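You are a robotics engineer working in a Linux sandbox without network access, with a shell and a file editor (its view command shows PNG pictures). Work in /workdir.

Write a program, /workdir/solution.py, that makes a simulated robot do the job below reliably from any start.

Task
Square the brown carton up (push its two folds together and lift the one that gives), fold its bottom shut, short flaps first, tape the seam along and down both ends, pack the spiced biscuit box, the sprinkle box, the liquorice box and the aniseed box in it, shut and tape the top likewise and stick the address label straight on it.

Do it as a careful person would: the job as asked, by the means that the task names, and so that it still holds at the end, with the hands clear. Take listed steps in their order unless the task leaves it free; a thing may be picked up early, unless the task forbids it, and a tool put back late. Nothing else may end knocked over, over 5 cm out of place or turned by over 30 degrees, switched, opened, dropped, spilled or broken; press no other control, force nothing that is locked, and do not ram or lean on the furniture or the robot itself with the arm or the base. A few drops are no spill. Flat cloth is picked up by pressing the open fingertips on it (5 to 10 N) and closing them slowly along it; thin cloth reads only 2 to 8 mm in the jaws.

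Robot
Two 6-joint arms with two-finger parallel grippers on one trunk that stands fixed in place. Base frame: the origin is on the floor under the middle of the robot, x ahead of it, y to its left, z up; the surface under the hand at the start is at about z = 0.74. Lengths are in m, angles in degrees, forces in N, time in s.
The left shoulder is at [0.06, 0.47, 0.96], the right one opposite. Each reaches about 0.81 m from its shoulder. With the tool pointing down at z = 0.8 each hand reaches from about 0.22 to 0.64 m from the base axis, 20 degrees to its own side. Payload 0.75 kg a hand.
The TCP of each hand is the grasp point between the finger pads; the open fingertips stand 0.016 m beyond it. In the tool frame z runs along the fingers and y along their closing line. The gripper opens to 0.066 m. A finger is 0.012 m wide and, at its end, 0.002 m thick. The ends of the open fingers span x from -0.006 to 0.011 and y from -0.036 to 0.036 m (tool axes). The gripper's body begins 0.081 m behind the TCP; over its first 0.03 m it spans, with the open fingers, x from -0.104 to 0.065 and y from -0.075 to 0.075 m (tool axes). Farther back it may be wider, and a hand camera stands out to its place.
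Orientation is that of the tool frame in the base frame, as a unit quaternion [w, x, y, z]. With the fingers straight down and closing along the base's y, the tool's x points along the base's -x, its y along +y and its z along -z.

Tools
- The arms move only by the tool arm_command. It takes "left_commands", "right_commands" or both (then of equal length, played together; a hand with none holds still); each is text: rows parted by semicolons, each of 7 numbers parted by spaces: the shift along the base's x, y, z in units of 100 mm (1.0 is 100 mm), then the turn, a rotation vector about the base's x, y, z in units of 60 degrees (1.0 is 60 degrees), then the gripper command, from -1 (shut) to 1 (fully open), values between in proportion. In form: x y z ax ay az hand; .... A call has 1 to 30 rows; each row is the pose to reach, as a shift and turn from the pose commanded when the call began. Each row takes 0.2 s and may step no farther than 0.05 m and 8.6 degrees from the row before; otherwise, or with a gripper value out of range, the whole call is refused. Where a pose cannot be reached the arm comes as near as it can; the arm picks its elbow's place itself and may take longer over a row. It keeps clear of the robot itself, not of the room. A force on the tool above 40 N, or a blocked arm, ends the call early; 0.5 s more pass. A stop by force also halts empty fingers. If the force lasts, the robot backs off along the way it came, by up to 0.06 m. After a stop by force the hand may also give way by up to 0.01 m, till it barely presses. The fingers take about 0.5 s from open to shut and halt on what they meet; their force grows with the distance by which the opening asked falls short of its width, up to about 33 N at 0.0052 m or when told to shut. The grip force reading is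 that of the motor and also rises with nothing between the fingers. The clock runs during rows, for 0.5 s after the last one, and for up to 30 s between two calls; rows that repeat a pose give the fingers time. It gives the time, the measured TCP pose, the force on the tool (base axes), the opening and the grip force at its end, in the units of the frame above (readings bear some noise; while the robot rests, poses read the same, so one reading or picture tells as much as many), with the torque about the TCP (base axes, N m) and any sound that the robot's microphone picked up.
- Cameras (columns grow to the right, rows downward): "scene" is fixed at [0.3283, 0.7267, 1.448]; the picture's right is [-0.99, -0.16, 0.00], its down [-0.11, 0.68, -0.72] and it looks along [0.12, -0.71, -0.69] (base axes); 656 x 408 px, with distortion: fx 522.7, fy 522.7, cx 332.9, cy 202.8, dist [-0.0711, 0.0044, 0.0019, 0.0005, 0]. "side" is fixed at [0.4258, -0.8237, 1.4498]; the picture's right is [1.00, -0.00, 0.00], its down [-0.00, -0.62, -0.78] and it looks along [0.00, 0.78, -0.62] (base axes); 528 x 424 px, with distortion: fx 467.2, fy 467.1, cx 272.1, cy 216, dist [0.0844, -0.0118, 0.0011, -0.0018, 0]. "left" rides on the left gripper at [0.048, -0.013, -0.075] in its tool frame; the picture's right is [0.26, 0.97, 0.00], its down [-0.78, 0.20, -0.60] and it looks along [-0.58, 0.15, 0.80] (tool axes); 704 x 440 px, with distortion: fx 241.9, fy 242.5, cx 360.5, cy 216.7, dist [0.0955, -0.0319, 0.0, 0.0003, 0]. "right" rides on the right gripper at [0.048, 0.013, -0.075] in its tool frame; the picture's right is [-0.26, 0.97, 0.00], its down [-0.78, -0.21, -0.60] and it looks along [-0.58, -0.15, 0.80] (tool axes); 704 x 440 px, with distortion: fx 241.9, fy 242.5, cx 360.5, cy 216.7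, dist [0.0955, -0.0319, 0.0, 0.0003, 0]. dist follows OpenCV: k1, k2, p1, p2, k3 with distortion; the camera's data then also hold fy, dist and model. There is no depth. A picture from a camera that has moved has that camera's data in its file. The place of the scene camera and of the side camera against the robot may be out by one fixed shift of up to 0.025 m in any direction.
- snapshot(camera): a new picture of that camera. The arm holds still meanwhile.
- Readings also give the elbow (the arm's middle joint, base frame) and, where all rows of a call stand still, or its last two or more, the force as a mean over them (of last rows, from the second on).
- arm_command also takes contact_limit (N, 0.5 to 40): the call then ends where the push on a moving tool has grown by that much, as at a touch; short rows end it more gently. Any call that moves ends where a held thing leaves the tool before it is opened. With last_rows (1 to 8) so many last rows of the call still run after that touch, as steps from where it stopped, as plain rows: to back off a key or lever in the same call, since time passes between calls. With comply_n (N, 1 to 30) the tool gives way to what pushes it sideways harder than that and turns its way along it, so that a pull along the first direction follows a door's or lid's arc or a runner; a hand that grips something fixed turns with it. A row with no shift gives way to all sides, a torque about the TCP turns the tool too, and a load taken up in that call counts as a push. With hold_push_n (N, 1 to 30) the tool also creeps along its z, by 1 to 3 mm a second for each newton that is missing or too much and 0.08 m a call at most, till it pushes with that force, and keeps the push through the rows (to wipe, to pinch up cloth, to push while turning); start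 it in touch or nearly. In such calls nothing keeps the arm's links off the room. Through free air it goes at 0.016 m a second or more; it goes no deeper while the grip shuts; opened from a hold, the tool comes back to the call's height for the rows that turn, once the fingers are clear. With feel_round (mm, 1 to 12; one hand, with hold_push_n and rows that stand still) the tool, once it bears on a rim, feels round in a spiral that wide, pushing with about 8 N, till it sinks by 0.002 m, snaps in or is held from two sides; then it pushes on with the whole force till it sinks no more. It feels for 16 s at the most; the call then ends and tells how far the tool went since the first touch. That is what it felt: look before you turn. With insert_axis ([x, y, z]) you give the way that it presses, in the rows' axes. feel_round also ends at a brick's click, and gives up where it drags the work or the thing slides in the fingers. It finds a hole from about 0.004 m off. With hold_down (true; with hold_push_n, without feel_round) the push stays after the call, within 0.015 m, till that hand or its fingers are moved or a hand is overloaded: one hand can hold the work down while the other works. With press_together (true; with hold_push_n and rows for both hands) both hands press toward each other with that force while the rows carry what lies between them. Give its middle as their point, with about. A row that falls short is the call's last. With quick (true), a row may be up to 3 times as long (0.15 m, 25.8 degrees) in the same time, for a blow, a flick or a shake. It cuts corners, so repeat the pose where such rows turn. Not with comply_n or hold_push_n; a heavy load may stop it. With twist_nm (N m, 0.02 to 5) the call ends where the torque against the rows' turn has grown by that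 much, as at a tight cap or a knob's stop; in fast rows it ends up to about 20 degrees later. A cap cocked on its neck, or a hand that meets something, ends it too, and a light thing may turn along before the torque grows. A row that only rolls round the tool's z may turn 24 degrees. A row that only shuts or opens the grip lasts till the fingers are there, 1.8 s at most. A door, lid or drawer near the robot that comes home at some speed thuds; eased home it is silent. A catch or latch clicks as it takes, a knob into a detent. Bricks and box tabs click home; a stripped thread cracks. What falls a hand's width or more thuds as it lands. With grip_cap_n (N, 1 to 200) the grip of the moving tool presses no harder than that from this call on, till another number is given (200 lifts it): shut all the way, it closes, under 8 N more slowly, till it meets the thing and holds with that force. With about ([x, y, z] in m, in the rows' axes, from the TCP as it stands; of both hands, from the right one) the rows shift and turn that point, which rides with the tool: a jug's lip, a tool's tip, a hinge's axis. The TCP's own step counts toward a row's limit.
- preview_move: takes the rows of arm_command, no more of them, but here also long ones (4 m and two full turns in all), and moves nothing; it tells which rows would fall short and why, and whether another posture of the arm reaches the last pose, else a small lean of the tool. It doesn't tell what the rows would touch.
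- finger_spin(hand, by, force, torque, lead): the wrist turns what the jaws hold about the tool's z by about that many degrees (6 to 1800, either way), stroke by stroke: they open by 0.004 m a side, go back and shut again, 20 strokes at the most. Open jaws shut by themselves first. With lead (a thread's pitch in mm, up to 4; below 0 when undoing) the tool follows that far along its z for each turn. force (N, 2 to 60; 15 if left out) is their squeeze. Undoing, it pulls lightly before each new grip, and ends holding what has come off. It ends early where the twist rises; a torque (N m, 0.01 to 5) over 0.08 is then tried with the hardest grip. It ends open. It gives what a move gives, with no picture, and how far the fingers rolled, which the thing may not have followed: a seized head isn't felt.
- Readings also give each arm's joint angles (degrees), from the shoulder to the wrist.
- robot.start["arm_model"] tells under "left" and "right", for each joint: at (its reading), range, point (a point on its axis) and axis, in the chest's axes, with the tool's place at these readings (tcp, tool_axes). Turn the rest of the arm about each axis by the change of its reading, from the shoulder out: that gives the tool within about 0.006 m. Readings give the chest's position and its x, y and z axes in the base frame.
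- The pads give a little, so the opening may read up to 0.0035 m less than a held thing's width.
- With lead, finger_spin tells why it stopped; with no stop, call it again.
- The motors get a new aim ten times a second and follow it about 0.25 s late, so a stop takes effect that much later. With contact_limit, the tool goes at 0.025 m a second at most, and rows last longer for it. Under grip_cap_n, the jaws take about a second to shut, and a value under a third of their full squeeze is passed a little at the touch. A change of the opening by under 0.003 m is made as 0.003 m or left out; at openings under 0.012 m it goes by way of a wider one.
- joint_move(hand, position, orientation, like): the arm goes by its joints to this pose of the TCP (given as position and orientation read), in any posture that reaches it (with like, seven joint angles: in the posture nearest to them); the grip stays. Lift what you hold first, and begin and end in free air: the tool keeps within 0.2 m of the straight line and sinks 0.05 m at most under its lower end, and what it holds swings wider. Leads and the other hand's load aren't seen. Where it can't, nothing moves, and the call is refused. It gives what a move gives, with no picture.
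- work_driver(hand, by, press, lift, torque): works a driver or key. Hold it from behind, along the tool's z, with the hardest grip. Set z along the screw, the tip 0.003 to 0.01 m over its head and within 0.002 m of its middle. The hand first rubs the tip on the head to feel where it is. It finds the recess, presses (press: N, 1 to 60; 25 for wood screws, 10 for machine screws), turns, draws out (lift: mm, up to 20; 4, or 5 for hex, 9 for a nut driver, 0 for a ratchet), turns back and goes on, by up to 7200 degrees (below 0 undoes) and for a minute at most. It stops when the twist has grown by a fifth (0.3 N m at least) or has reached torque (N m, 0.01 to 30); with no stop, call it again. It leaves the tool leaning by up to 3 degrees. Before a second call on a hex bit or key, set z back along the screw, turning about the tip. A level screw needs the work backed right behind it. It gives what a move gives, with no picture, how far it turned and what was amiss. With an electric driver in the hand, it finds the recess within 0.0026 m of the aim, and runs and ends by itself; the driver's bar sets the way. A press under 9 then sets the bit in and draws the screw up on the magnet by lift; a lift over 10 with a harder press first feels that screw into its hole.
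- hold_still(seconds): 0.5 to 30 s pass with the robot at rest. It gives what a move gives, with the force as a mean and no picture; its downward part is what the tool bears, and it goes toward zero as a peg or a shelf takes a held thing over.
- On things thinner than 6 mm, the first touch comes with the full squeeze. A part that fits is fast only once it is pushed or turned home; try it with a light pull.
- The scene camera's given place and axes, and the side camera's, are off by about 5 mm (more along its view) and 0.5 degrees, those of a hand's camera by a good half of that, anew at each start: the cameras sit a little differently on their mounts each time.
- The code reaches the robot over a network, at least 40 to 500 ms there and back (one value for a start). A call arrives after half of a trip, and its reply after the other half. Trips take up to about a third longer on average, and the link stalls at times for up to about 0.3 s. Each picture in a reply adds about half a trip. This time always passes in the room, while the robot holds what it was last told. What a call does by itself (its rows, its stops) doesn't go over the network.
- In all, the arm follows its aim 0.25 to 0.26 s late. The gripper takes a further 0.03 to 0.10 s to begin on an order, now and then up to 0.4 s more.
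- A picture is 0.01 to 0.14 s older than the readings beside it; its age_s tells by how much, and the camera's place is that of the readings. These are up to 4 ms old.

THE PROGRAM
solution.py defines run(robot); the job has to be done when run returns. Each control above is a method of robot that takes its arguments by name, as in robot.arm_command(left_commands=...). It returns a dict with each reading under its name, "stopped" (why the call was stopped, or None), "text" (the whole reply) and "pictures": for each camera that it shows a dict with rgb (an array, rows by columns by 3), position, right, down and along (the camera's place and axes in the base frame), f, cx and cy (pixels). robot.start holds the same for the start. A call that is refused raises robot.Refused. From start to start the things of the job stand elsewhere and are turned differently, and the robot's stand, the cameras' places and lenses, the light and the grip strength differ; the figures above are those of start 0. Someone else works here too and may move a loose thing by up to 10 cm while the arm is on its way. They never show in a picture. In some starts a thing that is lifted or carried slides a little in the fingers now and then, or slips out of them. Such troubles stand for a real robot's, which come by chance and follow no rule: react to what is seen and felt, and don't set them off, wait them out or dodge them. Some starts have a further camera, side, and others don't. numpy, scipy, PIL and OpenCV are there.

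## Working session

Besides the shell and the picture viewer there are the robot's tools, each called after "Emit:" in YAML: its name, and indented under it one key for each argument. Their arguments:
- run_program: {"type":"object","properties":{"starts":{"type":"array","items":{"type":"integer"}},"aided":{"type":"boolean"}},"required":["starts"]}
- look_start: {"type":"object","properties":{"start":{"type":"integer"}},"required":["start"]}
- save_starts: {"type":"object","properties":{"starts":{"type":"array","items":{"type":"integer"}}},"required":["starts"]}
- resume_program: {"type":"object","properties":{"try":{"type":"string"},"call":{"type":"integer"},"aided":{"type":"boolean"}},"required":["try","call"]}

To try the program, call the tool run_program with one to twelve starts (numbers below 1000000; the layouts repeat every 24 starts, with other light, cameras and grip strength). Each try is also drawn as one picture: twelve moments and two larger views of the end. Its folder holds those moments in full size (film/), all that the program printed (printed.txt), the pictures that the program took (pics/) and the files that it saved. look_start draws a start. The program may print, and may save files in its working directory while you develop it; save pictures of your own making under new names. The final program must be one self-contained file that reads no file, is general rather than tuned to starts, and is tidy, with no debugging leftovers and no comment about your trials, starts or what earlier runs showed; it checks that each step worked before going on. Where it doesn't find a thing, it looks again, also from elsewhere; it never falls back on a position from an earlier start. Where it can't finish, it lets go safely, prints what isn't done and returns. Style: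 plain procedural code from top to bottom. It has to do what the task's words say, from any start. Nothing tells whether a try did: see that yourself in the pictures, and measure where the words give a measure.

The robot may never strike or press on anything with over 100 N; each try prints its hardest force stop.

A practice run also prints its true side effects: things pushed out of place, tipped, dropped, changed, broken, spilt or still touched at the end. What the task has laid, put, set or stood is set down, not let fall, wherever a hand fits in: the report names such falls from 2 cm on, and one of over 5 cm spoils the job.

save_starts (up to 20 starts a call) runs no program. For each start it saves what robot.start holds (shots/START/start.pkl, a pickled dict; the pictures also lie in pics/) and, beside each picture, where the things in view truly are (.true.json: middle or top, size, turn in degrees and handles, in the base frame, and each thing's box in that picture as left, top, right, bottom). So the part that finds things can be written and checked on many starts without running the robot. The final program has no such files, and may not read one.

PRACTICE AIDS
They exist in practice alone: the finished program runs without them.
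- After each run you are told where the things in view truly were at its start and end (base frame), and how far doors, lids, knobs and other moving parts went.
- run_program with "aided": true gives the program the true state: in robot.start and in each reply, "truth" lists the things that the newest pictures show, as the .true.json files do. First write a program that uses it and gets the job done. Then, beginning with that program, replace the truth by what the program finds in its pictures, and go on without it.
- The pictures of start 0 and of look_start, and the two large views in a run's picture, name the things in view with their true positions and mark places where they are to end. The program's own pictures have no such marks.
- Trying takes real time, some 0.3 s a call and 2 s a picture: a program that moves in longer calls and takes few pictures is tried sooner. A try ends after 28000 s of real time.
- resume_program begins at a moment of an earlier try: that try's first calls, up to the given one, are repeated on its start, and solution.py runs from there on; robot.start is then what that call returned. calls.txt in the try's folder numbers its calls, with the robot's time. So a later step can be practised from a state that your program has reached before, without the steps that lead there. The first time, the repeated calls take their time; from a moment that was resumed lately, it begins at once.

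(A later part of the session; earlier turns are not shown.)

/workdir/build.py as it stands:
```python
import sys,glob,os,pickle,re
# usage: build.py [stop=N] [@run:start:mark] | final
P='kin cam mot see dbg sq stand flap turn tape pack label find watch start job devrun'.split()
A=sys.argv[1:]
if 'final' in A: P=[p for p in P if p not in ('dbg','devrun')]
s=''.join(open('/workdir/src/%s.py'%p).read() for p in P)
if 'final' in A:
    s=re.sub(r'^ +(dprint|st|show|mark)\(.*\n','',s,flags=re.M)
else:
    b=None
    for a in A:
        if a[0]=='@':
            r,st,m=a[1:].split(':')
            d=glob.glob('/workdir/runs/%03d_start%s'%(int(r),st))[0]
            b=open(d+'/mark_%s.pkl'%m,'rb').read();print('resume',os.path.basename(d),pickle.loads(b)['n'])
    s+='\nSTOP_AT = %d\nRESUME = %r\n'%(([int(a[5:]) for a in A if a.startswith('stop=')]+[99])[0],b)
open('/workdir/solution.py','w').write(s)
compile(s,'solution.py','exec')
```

```bash
cd /workdir && python3 - <<'E'
import cv2,numpy as np
a=cv2.imread('runs/152_start1044/film.png');b=cv2.imread('runs/152_start1048/film.png')
cv2.imwrite('v/a.png',np.vstack([a[:400],cv2.resize(b[600:],None,fx=1,fy=1)]))
E
head -3 runs/152_start1044/calls.txt; grep -n "reach" runs/152_start1044/calls.txt | head -5; cat src/start.py | sed -n 28,80p; cat src/tape.py | sed -n 95,215p
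```

```text
1 3.5 s arm_command
2 4.0 s snapshot
3 4.7 s snapshot
    for v in views:
        v['T'] = camera_pose(v, S['offset'].get(v['camera']), S['mount'][v['camera']])
    take_stock(views)
    return True


def take_stock(views):
    """Notes where the table and the things are, and shifts the stations clear of its edge, the gun and the feeder."""
    green = (np.max([from_above(v, table_colour(v), TABLE) for v in views], 0) > 0.5).astype(np.uint8)
    _, parts = cv2.connectedComponents(cv2.morphologyEx(green, cv2.MORPH_OPEN, np.ones((5, 5), np.uint8)))
    top = parts == np.bincount(parts[parts > 0]).argmax()
    S['table'] = cv2.convexHull(np.column_stack([MAP_X[top], MAP_Y[top]]).astype(np.float32))
    S['boxes'], S['packed'], S['held'] = {}, [], DROOPED
    for name in BOXES:
        *found, quality = find_box(views, name)
        S['boxes'][name] = found if quality > 0.7 else search(name, lambda views: find_box(views, name), [0.45, 0.25])
    for what, find, near in (('tape gun', find_gun, [0.42, -0.42]), ('label', find_label, [0.64, -0.35])):
        found, quality = find(views)
        S[what] = found if quality > 0.68 else search(what, find, near)[0]
    S['gun home'] = S['tape gun']
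    edge = min([x for x in MAP_X[0] if on_table([(x, -0.15), (x, 0.05)])] + [0.32])
    choose_stations(edge)


def on_table(points):
    return all(cv2.pointPolygonTest(S['table'], (float(p[0]), float(p[1])), False) > 0 for p in points)


def choose_stations(edge):
    """Shifts the places where the carton is worked on clear of the table's edge, the gun and the label feeder."""
    S['shift'] = np.array([max(edge - 0.25, 0), np.clip(at(S['tape gun'], HUB)[1] + 0.34, 0, 0.07), 0])
    S['stations'] = {name: np.add(place, S['shift']) for name, place in STATIONS.items()}
    for y in np.arange(S['shift'][1], 0.1, 0.01):
        S['stations']['tape top'] = np.add(STATIONS['tape top'], [S['shift'][0] + 0.12 * y, y, 150 * y])
        if y == S['shift'][1]:
            S['stations']['tape bottom'] = S['stations']['tape top']
        gun = gun_at(station('tape top', SQUAT), 0, -PAST_END - 0.02, -LEG, STEEP) @ inv(S['held'])
        if distance_to(feeder(), at(gun, gun_points())).min() > 0.012:
            break
    roll(E, 0, 0.004, LOW)
    y, top = bear_on(E, (0.002, -0.004), LOW, free - 0.35)
    go({'left': on_top(E, 0.02)}, {'left': on_top(E, 0), 'step': 0.008}, rest=1)
    press_down('left', on_top(E, -0.01), 20)
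    y, z, _ = roll(E, END - 0.015 - y, 0, LOW)
    top = before = z
    for _ in range(14):
        if z > top - 0.014:
            before, (y, z, _) = z, roll(E, 0.004, min(z - before, 0), LOW)
    roll(E, -0.01, 0, LOW)
    y, z = bear_on(E, (-0.005, 0), LOW, free + 0.65)
    y, z, _ = roll(E, 0, (-LEG - z) / 2, LOW)
    roll(E, 0, -LEG - z, LOW)
    roll(E, 0.004, 0.022, LOW + 5)
    for angle in (38, 45, 52):
        roll(E, 0, 0.001, angle)
    roll(E, 0.04, 0.005, angle)
    go({'right': within_reach('right', gun_at(E, 0, PAST_END + 0.05, 0.05, angle))}, step=0.02)
    go({'left': tool('left')}, {'left': aside}, step=0.015)


def gun_points():
    """Points on the outside of the gun's roll and head."""
    rim = [HUB + 0.056 * rz(a)[:, 0] + z * UP for a in np.linspace(0, 2 * np.pi, 24) for z in (-0.029, 0, 0.029)]
    return np.vstack([rim, lattice((0.09, 0.155), (-0.06, -0.02), (-0.029, 0.029))])


def feeder():
    return shifted(S['label'], (TABLE - LABEL_LEVEL) * UP) @ pose([0.012, 0, 0]), (0.15, 0.12, LABEL_LEVEL - TABLE)


def before_grip(H, G):
    """The poses before a grip on the gun's handle: the hand comes down well behind the roll."""
    return [shifted(H, -0.012 * G[:3, 0] + rise * UP) for rise in (0.045, 0)]


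def on_handle(G):
    """The right hand on the handle of the lying gun, turned a little if that suits the arm, and its ease in degrees or mm."""
    def ease(H):
        low = before_grip(H, G)[::-1]
        return min(max([leeway('right', q, low) for q in postures('right', H)], default=-1), 1000 * deck_room('right', low[0]) - 2)

    holds = [pose(at(G, ON_HANDLE[:3, 3]), rz(np.radians(turn)) @ (G @ ON_HANDLE)[:3, :3]) for turn in (0, 4, -4, 8, -8, 12, -12)]
    eases = [ease(H) for H in holds]
    return holds[np.minimum(eases, 5).argmax()], max(eases)


def handy_place(G):
    """The nearest free place for the gun at which the arm can take it with ease."""
    for x, y in sorted(itertools.product(np.arange(-8, 13) / 100, np.arange(-6, 3) / 100), key=lambda p: np.hypot(p[0], 2 * p[1])):
        place = shifted(G, [x, y, 0])
        points = at(place, gun_points())
        if (all(distance_to(o, points).min() > 0.012 for o in (feeder(), carton_solid(*S['maybe'][0])))
                and on_table([at(place, HUB)]) and on_handle(place)[1] > 4):
            return place
    raise RuntimeError('there is no place from which to take the tape gun')


def look_for_gun():
    """Finds the gun. If someone has moved it, it belongs where it lies now."""
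    G = search('tape gun', lambda views: find_gun(views, S['tape gun']), S['tape gun'][:3, 3])[0]
    if np.linalg.norm((G - S['tape gun'])[:3, 3]) > 0.035:
        S['gun home'] = G
    S['tape gun'] = G


def grasp_gun(H):
    """Hovers over a pose on the gun's handle, looks again from there and grips it. Gives the pose of the grip."""
    hover, low = before_grip(H, S['tape gun'])
    travel({'right': hover}, 0.87, {'right': [low, H]}, right_grip=OPEN)
    G, quality = find_gun(look_round(), S['tape gun'])
    dprint('gun %.2f %.0f' % (quality, 1000 * apart(G, S['tape gun'])))
    if quality < 0.6 or apart(G, S['tape gun']) > 0.03:
        raise RuntimeError('the tape gun is not where it was')
    H, S['tape gun'] = G @ inv(S['tape gun']) @ H, G
    hover, low = before_grip(H, G)
    go({'right': hover, 'right_grip': 0.05, 'rows': 2}, {'right': low}, step=0.015)
    grasp('right', H, HANDLE)
    return H


def slide_gun(goal):
    """Grips the lying gun from above and slides it over the table."""
    grasp_gun(S['tape gun'] @ FROM_ABOVE)
    go({'right': shifted(goal @ FROM_ABOVE, 0.002 * UP)}, step=0.01, turn=4, rest=1)
    S['tape gun'] = goal
    release('right', 0.06, 0.05)


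def take_gun():
    """Takes the gun by its handle and lifts it. Where the arm would be cramped, it slides the gun away first."""
    look_for_gun()
    if on_handle(S['tape gun'])[1] < 1.5:
        slide_gun(handy_place(S['tape gun']))
    H = S['gun grip'] = grasp_gun(on_handle(S['tape gun'])[0])
    S['carried']['right'] = {'width': HANDLE, 'points': at(inv(DROOPED), gun_points()), 'put back': return_gun}
    go({'right': shifted(H, 0.045 * UP)}, step=0.01, rest=2)
    travel({'right': GUN_ALOFT}, 0.87)
    check_grip('right', HANDLE)


def return_gun():
    """Sets the gun down where it was taken."""
    H = S['gun grip']
    if apart(S['aim']['right'], H) > 0.1:
        travel({'right': GUN_ALOFT}, max(headroom() + 0.14, 1.1))
    travel({'right': shifted(H, 0.045 * UP)}, 0.87, {'right': [H]})
    go({'right': shifted(H, 0.014 * UP)}, step=0.007)
    go({'right': H}, step=0.007, rest=2, may_stop=True, contact_limit=18)
    check_grip('right', HANDLE)
    go({'right_grip': 0.05, 'rows': 3}, {'right': shifted(H, 0.045 * UP)}, step=0.012)
    S['tape gun'] = H @ inv(ON_HANDLE)
    del S['carried']['right']
    travel({'right': GUN_ALOFT}, 0.87)


def put_gun_home():
    look_for_gun()
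    dprint('gun off %.0f' % (1000 * apart(S['tape gun'], S['gun home'])))
    if apart(S['tape gun'], S['gun home']) < 0.03:
        return True
```

View /workdir/v/a.png

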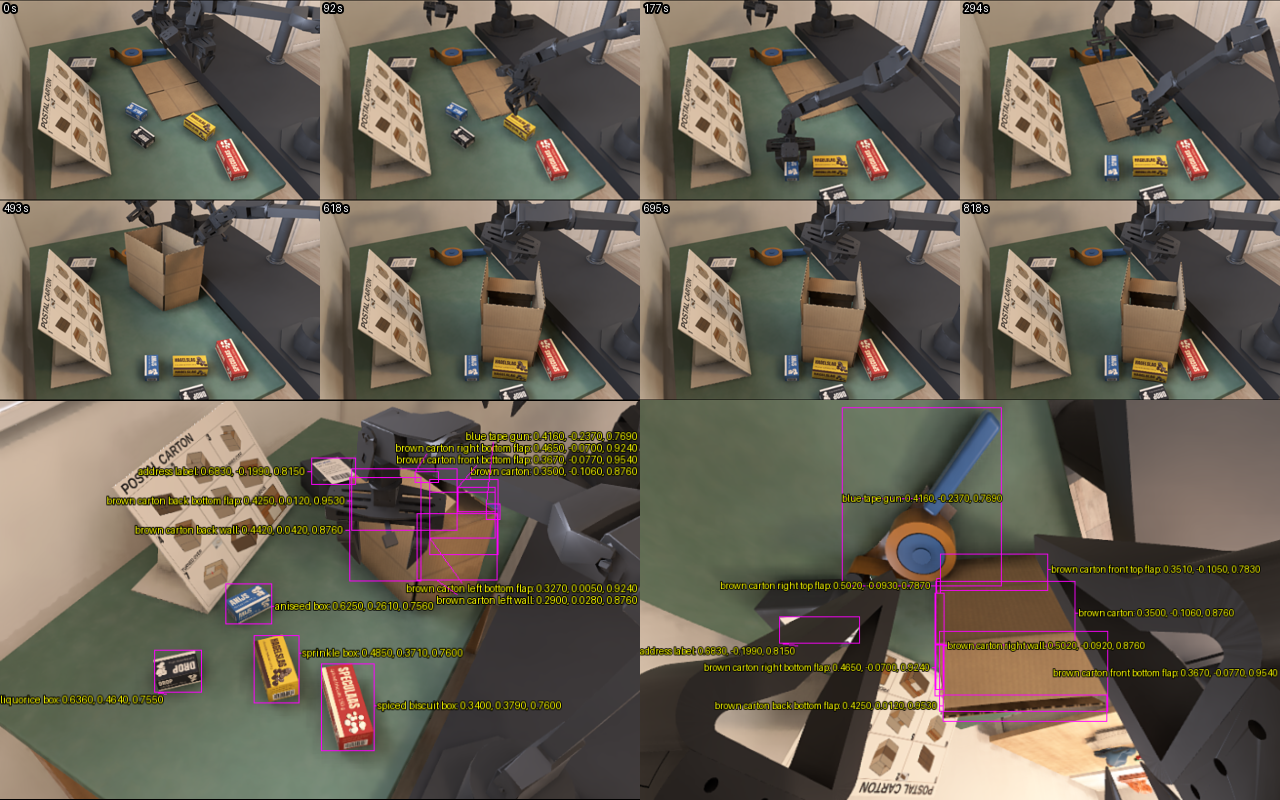

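```bash
cd /workdir && python3 build.py && wc -l solution.py && wc -l src/*.py
```

```text
2410 solution.py
    29 src/cam.py
    60 src/dbg.py
    46 src/devrun.py
    39 src/e1.py
    31 src/e2.py
    19 src/e3.py
     8 src/e4.py
   270 src/find.py
   136 src/flap.py
    43 src/job.py
   161 src/kin.py
    88 src/label.py
   331 src/mot.py
   315 src/pack.py
   228 src/see.py
   123 src/sq.py
    38 src/stand.py
    66 src/start.py
   260 src/tape.py
    99 src/turn.py
   114 src/watch.py
    46 src/x0.py
    28 src/xlib.py
  2578 total
```

Emit:
run_program:
  starts: [1044,1048,1049,1052]
  aided: true

```text
start 1044: the program ran to its end; ended at 2185 s after 1139 calls; force stops 0; side effects: none; picture: runs/153_start1044/film.png
truly, at the start (base frame, m): brown carton middle [0.286, -0.036, 0.742], turned -90.0 degrees; spiced biscuit box middle [0.284, 0.355, 0.76], turned -101.0 degrees; brown carton inside top [0.241, -0.036, 0.828], turned -90.0 degrees; sprinkle box middle [0.309, 0.181, 0.76], turned 111.0 degrees; liquorice box middle [0.524, 0.142, 0.755], turned -66.0 degrees; aniseed box middle [0.502, 0.004, 0.756], turned -58.0 degrees; address label middle [0.641, -0.363, 0.815], turned -111.0 degrees; brown carton front top flap middle [0.38, -0.036, 0.742], turned to 0.0 degrees (shut 90.0, open 0.0); brown carton back top flap middle [0.379, -0.206, 0.752], turned to 0.0 degrees (shut 90.0, open 0.0); brown carton back wall middle [0.286, -0.206, 0.752], turned to 178.0 degrees (shut 90.0, open 0.0); brown carton left top flap middle [0.376, -0.001, 0.749], turned to 0.0 degrees (shut 90.0, open 0.0); brown carton left wall middle [0.286, -0.001, 0.749], turned to 2.0 degrees (shut 90.0, open 0.0); brown carton front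 bottom flap middle [0.192, -0.036, 0.742], turned to 0.0 degrees (shut 90.0, open 0.0); brown carton back bottom flap middle [0.192, -0.206, 0.752], turned to 0.0 degrees (shut 90.0, open 0.0); brown carton left bottom flap middle [0.196, -0.001, 0.749], turned to 0.0 degrees (shut 90.0, open 0.0); blue tape gun middle [0.35, -0.4, 0.769], turned -14.0 degrees
truly, at the end (base frame, m): brown carton middle [0.331, -0.162, 0.876], turned -42.0 degrees; spiced biscuit box middle [0.284, 0.355, 0.76], turned -101.0 degrees; sprinkle box middle [0.426, 0.324, 0.76], turned 158.0 degrees; liquorice box middle [0.464, 0.423, 0.755], turned -7.0 degrees; aniseed box middle [0.543, 0.28, 0.756], turned 69.0 degrees; address label middle [0.641, -0.363, 0.815], turned -111.0 degrees; brown carton front bottom flap middle [0.354, -0.137, 0.953], turned to 52.8 degrees (shut 90.0, open 0.0); brown carton right bottom flap middle [0.45, -0.151, 0.924], turned to 88.7 degrees (shut 90.0, open 0.0); brown carton right wall middle [0.481, -0.181, 0.876], turned to 88.4 degrees (shut 90.0, open 0.0); brown carton back bottom flap middle [0.427, -0.062, 0.953], turned to 53.2 degrees (shut 90.0, open 0.0); brown carton left bottom flap middle [0.331, -0.048, 0.924], turned to 88.6 degrees (shut 90.0, open 0.0); brown carton front top flap middle [0.331, -0.162, 0.783], turned to -0.2 degrees (shut 90.0, open 0.0); brown carton right top flap middle [0.481, -0.181, 0.787], turned to -0.0 degrees (shut 90.0, open 0.0); blue tape gun middle [0.415, -0.424, 0.769], turned -24.0 degrees; brown carton left wall middle [0.3, -0.018, 0.876], turned to 88.4 degrees (shut 90.0, open 0.0); brown carton back wall middle [0.45, -0.036, 0.876], turned to 91.6 degrees (shut 90.0, open 0.0)
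truly, parts that move: brown carton front top flap turns from 90 (shut) to 0 (open) degrees: 0 at the start, -0.8 to 1.9 on the way, -0.2 at the end; brown carton back top flap turns from 90 (shut) to 0 (open) degrees: 0 at the start, -0.2 to 4.4 on the way, 0.7 at the end; brown carton back wall turns from 90 (shut) to 0 (open) degrees: 178 at the start, 45 to 178 on the way, 91.6 at the end; brown carton left top flap turns from 90 (shut) to 0 (open) degrees: 0 at the start, 0 to 0 on the way, -0 at the end; brown carton left wall turns from 90 (shut) to 0 (open) degrees: 2 at the start, 2 to 135 on the way, 88.4 at the end; brown carton front bottom flap turns from 90 (shut) to 0 (open) degrees: 0 at the start, -3 to 90.3 on the way, 52.8 at the end; brown carton back bottom flap turns from 90 (shut) to 0 (open) degrees: 0 at the start, -12.3 to 90.3 on the way, 53.2 at the end; brown carton left bottom flap turns from 90 (shut) to 0 (open) degrees: 0 at the start, -1.3 to 115.8 on the way, 88.6 at the end
NOT DONE tape the bottom

start 1048: the program ran to its end; ended at 1120 s after 643 calls; force stops 0; side effects: none; picture: runs/153_start1048/film.png
truly, at the start (base frame, m): brown carton middle [0.353, 0.138, 0.742], turned -87.0 degrees; spiced biscuit box middle [0.319, 0.356, 0.76], turned 107.0 degrees; brown carton inside top [0.309, 0.136, 0.828], turned -87.0 degrees; sprinkle box middle [0.485, 0.371, 0.76], turned 137.0 degrees; liquorice box middle [0.636, 0.464, 0.755], turned 47.0 degrees; aniseed box middle [0.625, 0.261, 0.756], turned -112.0 degrees; address label middle [0.683, -0.199, 0.815], turned -123.0 degrees; brown carton back bottom flap middle [0.269, -0.037, 0.752], turned to 0.0 degrees (shut 90.0, open 0.0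); brown carton back wall middle [0.363, -0.032, 0.752], turned to 178.0 degrees (shut 90.0, open 0.0); brown carton right bottom flap middle [0.275, -0.072, 0.745], turned to -0.0 degrees (shut 90.0, open 0.0); brown carton right wall middle [0.365, -0.067, 0.745], turned to 2.0 degrees (shut 90.0, open 0.0); brown carton front bottom flap middle [0.26, 0.133, 0.742], turned to 0.0 degrees (shut 90.0, open 0.0); brown carton left bottom flap middle [0.262, 0.168, 0.749], turned to 0.0 degrees (shut 90.0, open 0.0); brown carton left wall middle [0.351, 0.173, 0.749], turned to 2.0 degrees (shut 90.0, open 0.0); brown carton back top flap middle [0.456, -0.026, 0.752], turned to 0.0 degrees (shut 90.0, open 0.0); brown carton right top flap middle [0.455, -0.062, 0.745], turned to -0.0 degrees (shut 90.0, open 0.0)
truly, at the end (base frame, m): brown carton middle [0.354, -0.099, 0.876], turned -27.0 degrees; spiced biscuit box middle [0.339, 0.379, 0.76], turned 132.0 degrees; sprinkle box middle [0.485, 0.371, 0.76], turned 137.0 degrees; liquorice box middle [0.636, 0.464, 0.755], turned 47.0 degrees; aniseed box middle [0.625, 0.261, 0.756], turned -112.0 degrees; address label middle [0.683, -0.199, 0.815], turned -123.0 degrees; brown carton front bottom flap middle [0.37, -0.069, 0.954], turned to 51.8 degrees (shut 90.0, open 0.0); blue tape gun middle [0.418, -0.226, 0.769], turned 15.0 degrees; brown carton right bottom flap middle [0.468, -0.058, 0.924], turned to 88.9 degrees (shut 90.0, open 0.0); brown carton back bottom flap middle [0.424, 0.022, 0.953], turned to 52.9 degrees (shut 90.0, open 0.0); brown carton left bottom flap middle [0.326, 0.012, 0.924], turned to 88.9 degrees (shut 90.0, open 0.0); brown carton left wall middle [0.289, 0.033, 0.876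], turned to 87.7 degrees (shut 90.0, open 0.0); brown carton back wall middle [0.44, 0.052, 0.876], turned to 92.3 degrees (shut 90.0, open 0.0); brown carton right wall middle [0.505, -0.079, 0.876], turned to 87.7 degrees (shut 90.0, open 0.0); brown carton front top flap middle [0.354, -0.098, 0.783], turned to 0.6 degrees (shut 90.0, open 0.0); brown carton left top flap middle [0.289, 0.033, 0.787], turned to -0.0 degrees (shut 90.0, open 0.0)
truly, parts that move: brown carton back bottom flap turns from 90 (shut) to 0 (open) degrees: 0 at the start, -15.1 to 90.3 on the way, 52.9 at the end; brown carton back wall turns from 90 (shut) to 0 (open) degrees: 178 at the start, 45 to 178 on the way, 92.3 at the end; brown carton right bottom flap turns from 90 (shut) to 0 (open) degrees: -0 at the start, -0.1 to 143.4 on the way, 88.9 at the end; brown carton right wall turns from 90 (shut) to 0 (open) degrees: 2 at the start, 2 to 90 on the way, 87.7 at the end; brown carton front bottom flap turns from 90 (shut) to 0 (open) degrees: 0 at the start, -2.6 to 89.3 on the way, 51.8 at the end; brown carton left bottom flap turns from 90 (shut) to 0 (open) degrees: 0 at the start, 0 to 109 on the way, 88.9 at the end; brown carton left wall turns from 90 (shut) to 0 (open) degrees: 2 at the start, 2 to 135 on the way, 87.7 at the end; brown carton back top flap turns from 90 (shut) to 0 (open) degrees: 0 at the start, -0.6 to 4.7 on the way, 0.7 at the end
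NOT DONE tape the bottom

start 1049: the program ran to its end; ended at 1433 s after 928 calls; force stops 0; side effects: none; picture: runs/153_start1049/film.png
truly, at the start (base frame, m): brown carton middle [0.462, -0.078, 0.742], turned -89.0 degrees; spiced biscuit box middle [0.634, 0.261, 0.76], turned 125.0 degrees; brown carton inside top [0.418, -0.078, 0.828], turned -89.0 degrees; sprinkle box middle [0.31, 0.336, 0.76], turned -88.0 degrees; liquorice box middle [0.403, 0.325, 0.755], turned 63.0 degrees; aniseed box middle [0.653, 0.092, 0.756], turned -172.0 degrees; address label middle [0.665, -0.37, 0.815], turned -90.0 degrees; brown carton front bottom flap middle [0.369, -0.079, 0.742], turned to 0.0 degrees (shut 90.0, open 0.0); brown carton left bottom flap middle [0.372, -0.043, 0.749], turned to 0.0 degrees (shut 90.0, open 0.0); brown carton back bottom flap middle [0.371, -0.249, 0.752], turned to 0.0 degrees (shut 90.0, open 0.0); brown carton left wall middle [0.462, -0.042, 0.749], turned to 2.0 degrees (shut 90.0, open 0.0); brown carton back wall middle [0.464, -0.247, 0.752], turned to 178.0 degrees (shut 90.0, open 0.0); brown carton left top flap middle [0.552, -0.041, 0.749], turned to 0.0 degrees (shut 90.0, open 0.0); brown carton front top flap middle [0.556, -0.076, 0.742], turned to 0.0 degrees (shut 90.0, open 0.0); brown carton back top flap middle [0.558, -0.246, 0.752], turned to 0.0 degrees (shut 90.0, open 0.0); blue tape gun middle [0.459, -0.443, 0.769], turned -10.0 degrees
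truly, at the end (base frame, m): brown carton middle [0.478, 0.036, 0.792], turned -90.0 degrees; spiced biscuit box middle [0.435, 0.077, 0.767], turned 90.0 degrees; sprinkle box middle [0.348, 0.071, 0.767], turned -90.0 degrees; liquorice box middle [0.437, 0.073, 0.802], turned 92.0 degrees; aniseed box middle [0.378, 0.401, 0.756], turned 143.0 degrees; address label middle [0.665, -0.37, 0.815], turned -90.0 degrees; brown carton left top flap middle [0.39, 0.154, 0.882], turned to 0.0 degrees (shut 90.0, open 0.0); brown carton right top flap middle [0.392, -0.089, 0.882], turned to -0.0 degrees (shut 90.0, open 0.0); brown carton left wall middle [0.39, 0.154, 0.792], turned to 88.2 degrees (shut 90.0, open 0.0); brown carton back top flap middle [0.305, 0.029, 0.886], turned to 0.9 degrees (shut 90.0, open 0.0); brown carton right wall middle [0.392, -0.089, 0.792], turned to 88.2 degrees (shut 90.0, open 0.0); blue tape gun middle [0.46, -0.442, 0.769], turned -10.0 degrees; brown carton front top flap middle [0.477, 0.036, 0.886], turned to 1.2 degrees (shut 90.0, open 0.0); brown carton left bottom flap middle [0.392, 0.111, 0.746], turned to 89.9 degrees (shut 90.0, open 0.0); brown carton back wall middle [0.304, 0.029, 0.792], turned to 91.8 degrees (shut 90.0, open 0.0); brown carton right bottom flap middle [0.391, -0.046, 0.746], turned to 89.9 degrees (shut 90.0, open 0.0)
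truly, parts that move: brown carton front bottom flap turns from 90 (shut) to 0 (open) degrees: 0 at the start, -3 to 90.3 on the way, 90.2 at the end; brown carton left bottom flap turns from 90 (shut) to 0 (open) degrees: 0 at the start, 0 to 95.7 on the way, 89.9 at the end; brown carton back bottom flap turns from 90 (shut) to 0 (open) degrees: 0 at the start, -14.5 to 90.3 on the way, 90.2 at the end; brown carton left wall turns from 90 (shut) to 0 (open) degrees: 2 at the start, 2 to 135 on the way, 88.2 at the end; brown carton back wall turns from 90 (shut) to 0 (open) degrees: 178 at the start, 45 to 178 on the way, 91.8 at the end; brown carton left top flap turns from 90 (shut) to 0 (open) degrees: 0 at the start, 0 to 0 on the way, 0 at the end; brown carton front top flap turns from 90 (shut) to 0 (open) degrees: 0 at the start, 0 to 1.7 on the way, 1.2 at the end; brown carton back top flap turns from 90 (shut) to 0 (open) degrees: 0 at the start, -0.7 to 4.4 on the way, 0.9 at the end
NOT DONE pack the aniseed box

start 1052: the program ran to its end; ended at 1894 s after 866 calls; force stops 0; side effects: none; picture: runs/153_start1052/film.png
truly, at the start (base frame, m): brown carton middle [0.333, -0.134, 0.742], turned -74.0 degrees; spiced biscuit box middle [0.302, 0.122, 0.76], turned -84.0 degrees; brown carton inside top [0.291, -0.146, 0.828], turned -74.0 degrees; sprinkle box middle [0.522, 0.244, 0.76], turned 131.0 degrees; liquorice box middle [0.451, 0.105, 0.755], turned -174.0 degrees; aniseed box middle [0.645, -0.085, 0.756], turned -157.0 degrees; address label middle [0.648, -0.446, 0.815], turned -110.0 degrees; brown carton back top flap middle [0.471, -0.271, 0.752], turned to 0.0 degrees (shut 90.0, open 0.0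); brown carton back wall middle [0.381, -0.297, 0.752], turned to 178.0 degrees (shut 90.0, open 0.0); blue tape gun middle [0.423, -0.532, 0.769], turned 0.0 degrees; brown carton back bottom flap middle [0.291, -0.323, 0.752], turned to 0.0 degrees (shut 90.0, open 0.0); label feeder middle [0.673, -0.455, 0.777], turned -110.0 degrees; brown carton left top flap middle [0.41, -0.075, 0.749], turned to 0.0 degrees (shut 90.0, open 0.0); brown carton left wall middle [0.324, -0.1, 0.749], turned to 2.0 degrees (shut 90.0, open 0.0); brown carton front top flap middle [0.424, -0.108, 0.742], turned to 0.0 degrees (shut 90.0, open 0.0); brown carton left bottom flap middle [0.237, -0.125, 0.749], turned to 0.0 degrees (shut 90.0, open 0.0)
truly, at the end (base frame, m): brown carton middle [0.456, -0.022, 0.792], turned -66.0 degrees; address label middle [0.336, -0.076, 0.845], turned 25.0 degrees; brown carton right top flap middle [0.409, -0.131, 0.834], turned to 97.5 degrees (shut 90.0, open 0.0); brown carton right wall middle [0.427, -0.17, 0.792], turned to 88.9 degrees (shut 90.0, open 0.0); brown carton back top flap middle [0.338, -0.078, 0.843], turned to 90.2 degrees (shut 90.0, open 0.0); brown carton back wall middle [0.299, -0.095, 0.792], turned to 91.1 degrees (shut 90.0, open 0.0); brown carton front top flap middle [0.417, -0.04, 0.843], turned to 90.2 degrees (shut 90.0, open 0.0); brown carton left wall middle [0.328, 0.053, 0.792], turned to 88.9 degrees (shut 90.0, open 0.0); brown carton left top flap middle [0.346, 0.014, 0.839], turned to 89.9 degrees (shut 90.0, open 0.0); blue tape gun middle [0.439, -0.541, 0.769], turned -1.0 degrees
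truly, parts that move: brown carton back top flap turns from 90 (shut) to 0 (open) degrees: 0 at the start, -8.9 to 90.3 on the way, 90.2 at the end; brown carton back wall turns from 90 (shut) to 0 (open) degrees: 178 at the start, 45 to 178 on the way, 91.1 at the end; brown carton back bottom flap turns from 90 (shut) to 0 (open) degrees: 0 at the start, -13.3 to 90.3 on the way, 90 at the end; brown carton left top flap turns from 90 (shut) to 0 (open) degrees: 0 at the start, 0 to 102.5 on the way, 89.9 at the end; brown carton left wall turns from 90 (shut) to 0 (open) degrees: 2 at the start, 2 to 135 on the way, 88.9 at the end; brown carton front top flap turns from 90 (shut) to 0 (open) degrees: 0 at the start, -2.5 to 90.3 on the way, 90.2 at the end; brown carton left bottom flap turns from 90 (shut) to 0 (open) degrees: 0 at the start, 0 to 97.9 on the way, 89.7 at the end; brown carton front bottom flap turns from 90 (shut) to 0 (open) degrees: 0 at the start, -3.2 to 90.3 on the way, 90 at the end
all done
```

```bash
cd /workdir && cat src/job.py src/tape.py
```

```text
# The job

JOB = [('find the things', survey),
       *[('make room round the ' + name, make_room, name) for name in BOXES],
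       ('square the carton up', square_up),
       ('stand the carton on end', stand_on_end),
       ('fold the bottom shut', fold_flaps),
       ('tape the bottom', tape_seam, 'tape bottom'),
       ('turn the carton over', turn_over),
       *[('pack the ' + name, pack, name) for name in BOXES],
       ('fold the top shut', fold_flaps),
       ('tape the top', tape_seam, 'tape top'),
       ('put the tape gun back', put_gun_home),
       ('stick the label on', stick_label)]


def persist(step, *args):
    """Calls a step, which looks and then acts, until it reports its work done. After trouble the hands withdraw first."""
    troubled = False
    for _ in range(16):
        try:
            if troubled:
                withdraw()
            troubled = False
            if step(*args):
                return True
        except Exception as trouble:
            print('Trouble:', trouble)
            dprint(traceback.format_exc()) if not isinstance(trouble, RuntimeError) else 0
            troubled = True
    return False


def run(robot):
    begin(robot)
    stuck = False
    for what, step, *args in JOB:
        if stuck or not persist(step, *args):
            print('Not done:', what)
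            stuck = stuck or step is not put_gun_home
    persist(withdraw)


# Taping

ROLLER, ROLLER_RADIUS = np.array([0.143, -0.049, 0.0]), 0.012
ON_HANDLE = pose([-0.04, -0.016, -0.006], frame([0.616, 0, -0.788], x=[1, 0, 0]))
DROOPED, HANDLE = pose(ON_HANDLE[:3, 3], frame([0.77, 0, -0.64], x=[1, 0, 0])), 0.022
FROM_ABOVE = pose([-0.055, -0.016, -0.002], frame(-UP, x=[-1, 0, 0]))
GUN_ALOFT = level_pose(0.48, -0.42, 0, 1.04) @ ON_HANDLE
PAST_END, LEG, STEEP, LOW = END + ROLLER_RADIUS, 0.075, 100, 25


def gun_at(E, across, along, height, angle):
    """The right hand, with the gun's roller at this place over the top of the carton E and its handle raised by an angle."""
    a = np.radians(angle)
    M = frame([-1, 0, 0], x=[0, -np.cos(a), -np.sin(a)])
    return E @ pose([across, along, TOP + height] - M @ ROLLER, M) @ S['held']


def roller(E, T):
    return at(inv(E) @ T @ inv(S['held']), ROLLER) - TOP * UP


def roll(E, along, height, angle, step=0.006):
    """Shifts the roller's aim and steers it on to the seam. Gives where it has got to and the torque on the hand."""
    aim = roller(E, S['aim']['right']) + [-0.6 * roller(E, tool('right'))[0], along, height]
    go({'right': gun_at(E, *aim, angle)}, step=step, turn=4, rest=1)
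    st(aim)
    return (*roller(E, tool('right'))[1:], np.array(S['read']['right_ft_torque']) @ E[:3, 0])


def bear_on(E, way, angle, torque):
    """Moves the roller's aim in steps until the torque on the hand has passed a value."""
    for _ in range(10):
        along, height, now = roll(E, *way, angle)
        if now / torque > 1:
            return along, height
    raise RuntimeError('the tape gun does not bear on the carton')


def on_both_flaps(E, height):
    M = leaning('left', 40)
    return E @ pose([0, 0.05, TOP + height] - M @ [0.008, 0, 0.016], M)


def on_top(E, height):
    """The left hand's shut fingertips on the far half of the carton's top, out of the gun's way."""
    M = rz(np.radians(-65)) @ leaning('left', 50)
    return E @ pose([0.06, 0.02, TOP + height] - M @ [0.008, 0, 0.016], M)


def hold_flaps(E, flaps):
    """The left fingertips come down astride the gap and close along the long flaps' arcs, so that the carton does not slide."""
    gap = FLAP / 2 * np.sin(np.radians(flaps[:2])) @ [1, -1] * E[:3, 0]
    settle({'left': shifted(on_both_flaps(E, 0.07), gap)})
    for height, share, width in ((0.05, 1, OPEN), (0.04, 0.8, 0.058), (0.03, 0.5, 0.049), (0.02, 0.2, 0.04)):
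        go({'left': shifted(on_both_flaps(E, height), share * gap), 'left_grip': width}, step=0.01, rest=1)
    dprint('astride')
    press_down('left', on_both_flaps(E, -0.01), 15)
    dprint('pressed')


def start_tape(E):
    """Presses the tape on the right end and rolls upward till it is heard to come off the roll. Gives the torque in free air."""
    start = np.array([-PAST_END - 0.012, -LEG - 0.004])
    for push in (0.7, 0.85, 1.0):
        go({'right': gun_at(E, 0, *start, STEEP)}, step=0.012, rest=1)
        for _ in range(2):
            free = roll(E, *(start - roller(E, tool('right'))[1:]), STEEP)[2]
        roll(E, 0.02, 0, STEEP)
        bear_on(E, (0.004, 0), STEEP, free - push)
        roll(E, 0, 0.05, STEEP)
        if 'rip' in str(S['read'].get('heard')):
            break
    return free


def lay_tape(E):
    """Rolls the tape up the right end, along the seam and down the left end, and cuts it."""
    free = start_tape(E)
    y, z, torque = roll(E, 0, -0.006 - roller(E, tool('right'))[2], STEEP)
    for _ in range(8):
        if torque < free - 0.2 or z < 0.012:
            y, z, torque = roll(E, -0.001, 0.007, STEEP)
    roll(E, 0.008, 0, STEEP)
    roll(E, 0, -0.008, STEEP)
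    y, top = bear_on(E, (0.002, -0.004), STEEP, free + 0.33)
    y, z, _ = roll(E, -0.04 - y, 0, STEEP)
    aside = shifted(on_top(E, 0.05), E[:3, :3] @ [0.03, 0.03, 0])
    go({'left': tool('left')}, {'left': on_both_flaps(E, 0.05)}, step=0.015)
    travel({'left': aside}, aside[2, 3], {'left': [on_top(E, 0)]}, left_grip=SHUT)
    y, z, _ = roll(E, 0.02 - y, 0, STEEP)
    y, z, _ = roll(E, 0.08 - y, 0, STEEP)
    roll(E, 0, 0.004, 60)
    roll(E, 0, 0.004, LOW)
    y, top = bear_on(E, (0.002, -0.004), LOW, free - 0.35)
    go({'left': on_top(E, 0.02)}, {'left': on_top(E, 0), 'step': 0.008}, rest=1)
    press_down('left', on_top(E, -0.01), 20)
    y, z, _ = roll(E, END - 0.015 - y, 0, LOW)
    top = before = z
    for _ in range(14):
        if z > top - 0.014:
            before, (y, z, _) = z, roll(E, 0.004, min(z - before, 0), LOW)
    roll(E, -0.01, 0, LOW)
    y, z = bear_on(E, (-0.005, 0), LOW, free + 0.65)
    y, z, _ = roll(E, 0, (-LEG - z) / 2, LOW)
    roll(E, 0, -LEG - z, LOW)
    roll(E, 0.004, 0.022, LOW + 5)
    for angle in (38, 45, 52):
        roll(E, 0, 0.001, angle)
    roll(E, 0.04, 0.005, angle)
    go({'right': within_reach('right', gun_at(E, 0, PAST_END + 0.05, 0.05, angle))}, step=0.02)
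    go({'left': tool('left')}, {'left': aside}, step=0.015)


def gun_points():
    """Points on the outside of the gun's roll and head."""
    rim = [HUB + 0.056 * rz(a)[:, 0] + z * UP for a in np.linspace(0, 2 * np.pi, 24) for z in (-0.029, 0, 0.029)]
    return np.vstack([rim, lattice((0.09, 0.155), (-0.06, -0.02), (-0.029, 0.029))])


def feeder():
    return shifted(S['label'], (TABLE - LABEL_LEVEL) * UP) @ pose([0.012, 0, 0]), (0.15, 0.12, LABEL_LEVEL - TABLE)


def before_grip(H, G):
    """The poses before a grip on the gun's handle: the hand comes down well behind the roll."""
    return [shifted(H, -0.012 * G[:3, 0] + rise * UP) for rise in (0.045, 0)]


def on_handle(G):
    """The right hand on the handle of the lying gun, turned a little if that suits the arm, and its ease in degrees or mm."""
    def ease(H):
        low = before_grip(H, G)[::-1]
        return min(max([leeway('right', q, low) for q in postures('right', H)], default=-1), 1000 * deck_room('right', low[0]) - 2)

    holds = [pose(at(G, ON_HANDLE[:3, 3]), rz(np.radians(turn)) @ (G @ ON_HANDLE)[:3, :3]) for turn in (0, 4, -4, 8, -8, 12, -12)]
    eases = [ease(H) for H in holds]
    return holds[np.minimum(eases, 5).argmax()], max(eases)


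def handy_place(G):
    """The nearest free place for the gun at which the arm can take it with ease."""
    for x, y in sorted(itertools.product(np.arange(-8, 13) / 100, np.arange(-6, 3) / 100), key=lambda p: np.hypot(p[0], 2 * p[1])):
        place = shifted(G, [x, y, 0])
        points = at(place, gun_points())
        if (all(distance_to(o, points).min() > 0.012 for o in (feeder(), carton_solid(*S['maybe'][0])))
                and on_table([at(place, HUB)]) and on_handle(place)[1] > 4):
            return place
    raise RuntimeError('there is no place from which to take the tape gun')


def look_for_gun():
    """Finds the gun. If someone has moved it, it belongs where it lies now."""
    G = search('tape gun', lambda views: find_gun(views, S['tape gun']), S['tape gun'][:3, 3])[0]
    if np.linalg.norm((G - S['tape gun'])[:3, 3]) > 0.035:
        S['gun home'] = G
    S['tape gun'] = G


def grasp_gun(H):
    """Hovers over a pose on the gun's handle, looks again from there and grips it. Gives the pose of the grip."""
    hover, low = before_grip(H, S['tape gun'])
    travel({'right': hover}, 0.87, {'right': [low, H]}, right_grip=OPEN)
    G, quality = find_gun(look_round(), S['tape gun'])
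    dprint('gun %.2f %.0f' % (quality, 1000 * apart(G, S['tape gun'])))
    if quality < 0.6 or apart(G, S['tape gun']) > 0.03:
        raise RuntimeError('the tape gun is not where it was')
    H, S['tape gun'] = G @ inv(S['tape gun']) @ H, G
    hover, low = before_grip(H, G)
    go({'right': hover, 'right_grip': 0.05, 'rows': 2}, {'right': low}, step=0.015)
    grasp('right', H, HANDLE)
    return H


def slide_gun(goal):
    """Grips the lying gun from above and slides it over the table."""
    grasp_gun(S['tape gun'] @ FROM_ABOVE)
    go({'right': shifted(goal @ FROM_ABOVE, 0.002 * UP)}, step=0.01, turn=4, rest=1)
    S['tape gun'] = goal
    release('right', 0.06, 0.05)


def take_gun():
    """Takes the gun by its handle and lifts it. Where the arm would be cramped, it slides the gun away first."""
    look_for_gun()
    if on_handle(S['tape gun'])[1] < 1.5:
        slide_gun(handy_place(S['tape gun']))
    H = S['gun grip'] = grasp_gun(on_handle(S['tape gun'])[0])
    S['carried']['right'] = {'width': HANDLE, 'points': at(inv(DROOPED), gun_points()), 'put back': return_gun}
    go({'right': shifted(H, 0.045 * UP)}, step=0.01, rest=2)
    travel({'right': GUN_ALOFT}, 0.87)
    check_grip('right', HANDLE)


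def return_gun():
    """Sets the gun down where it was taken."""
    H = S['gun grip']
    if apart(S['aim']['right'], H) > 0.1:
        travel({'right': GUN_ALOFT}, max(headroom() + 0.14, 1.1))
    travel({'right': shifted(H, 0.045 * UP)}, 0.87, {'right': [H]})
    go({'right': shifted(H, 0.014 * UP)}, step=0.007)
    go({'right': H}, step=0.007, rest=2, may_stop=True, contact_limit=18)
    check_grip('right', HANDLE)
    go({'right_grip': 0.05, 'rows': 3}, {'right': shifted(H, 0.045 * UP)}, step=0.012)
    S['tape gun'] = H @ inv(ON_HANDLE)
    del S['carried']['right']
    travel({'right': GUN_ALOFT}, 0.87)


def put_gun_home():
    look_for_gun()
    dprint('gun off %.0f' % (1000 * apart(S['tape gun'], S['gun home'])))
    if apart(S['tape gun'], S['gun home']) < 0.03:
        return True
    slide_gun(S['gun home'])
    return False


def tape_cover(E):
    """Looks at both ends of the carton. Gives the share of the seam under tape and how far the tape runs down each end."""
    middle = at(E, [0, 0, TOP - 0.02])
    travel({h: sighting(h, at(E, [0.17 if h == 'left' else -0.1, -0.3 * m, TOP + 0.17]), middle, 20)
            for h, m in MIRROR.items()}, headroom())
    views, along, down = [look(h) for h in HANDS], np.linspace(-0.11, 0.11, 23), np.arange(0.005, 0.046, 0.005)

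    def taped(view, line):
        points = at(E, np.array(line)[:, None] + np.outer([-0.012, 0.012, -0.055, 0.055], [1, 0, 0]))
        yellow = sample(colours(view)[1], project(view, points))
        return yellow[:, :2].min(1) - np.median(yellow[:, 2:]) > 0.15

    seam = np.max([taped(v, [(0, y, TOP) for y in along]) for v in views], 0).mean()
    return seam, [0.005 * taped(v, [(0, -MIRROR[v['camera']] * END, TOP - z) for z in down]).sum() for v in views]


def tape_seam(where):
    """Tapes the upper seam and both ends at a station, while the left hand holds the flaps down."""
    E, _, flaps = watch()
    if S.get('taped') == where:
        seam, legs = tape_cover(E)
        dprint('cover %.2f %s' % (seam, mm(legs)))
        if seam > 0.9 and min(legs) > 0.022:
            return True
    if not bring_to(where, 0.02):
        return False
    take_gun()
    travel({'left': on_both_flaps(E, 0.07), 'right': gun_at(E, 0, -PAST_END - 0.03, 0.02, 95)}, 1.04, left_grip=OPEN)
    held, quality = gun_in_hand(look('right'))
    dprint('held %.2f' % quality)
    S['held'] = held if quality > 0.6 else DROOPED
    check_carton()
    check_grip('right', HANDLE)
    hold_flaps(E, flaps)
    expect(E, 0, FOLDED, STRAIGHT if E[2, 3] == TALL else FOLDED)
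    S['taped'] = where
    lay_tape(E)
    travel({'left': shifted(REST['left'], [0.1, 0.05, 0])}, headroom())
    check_grip('right', HANDLE)
    return_gun()
    return False
```

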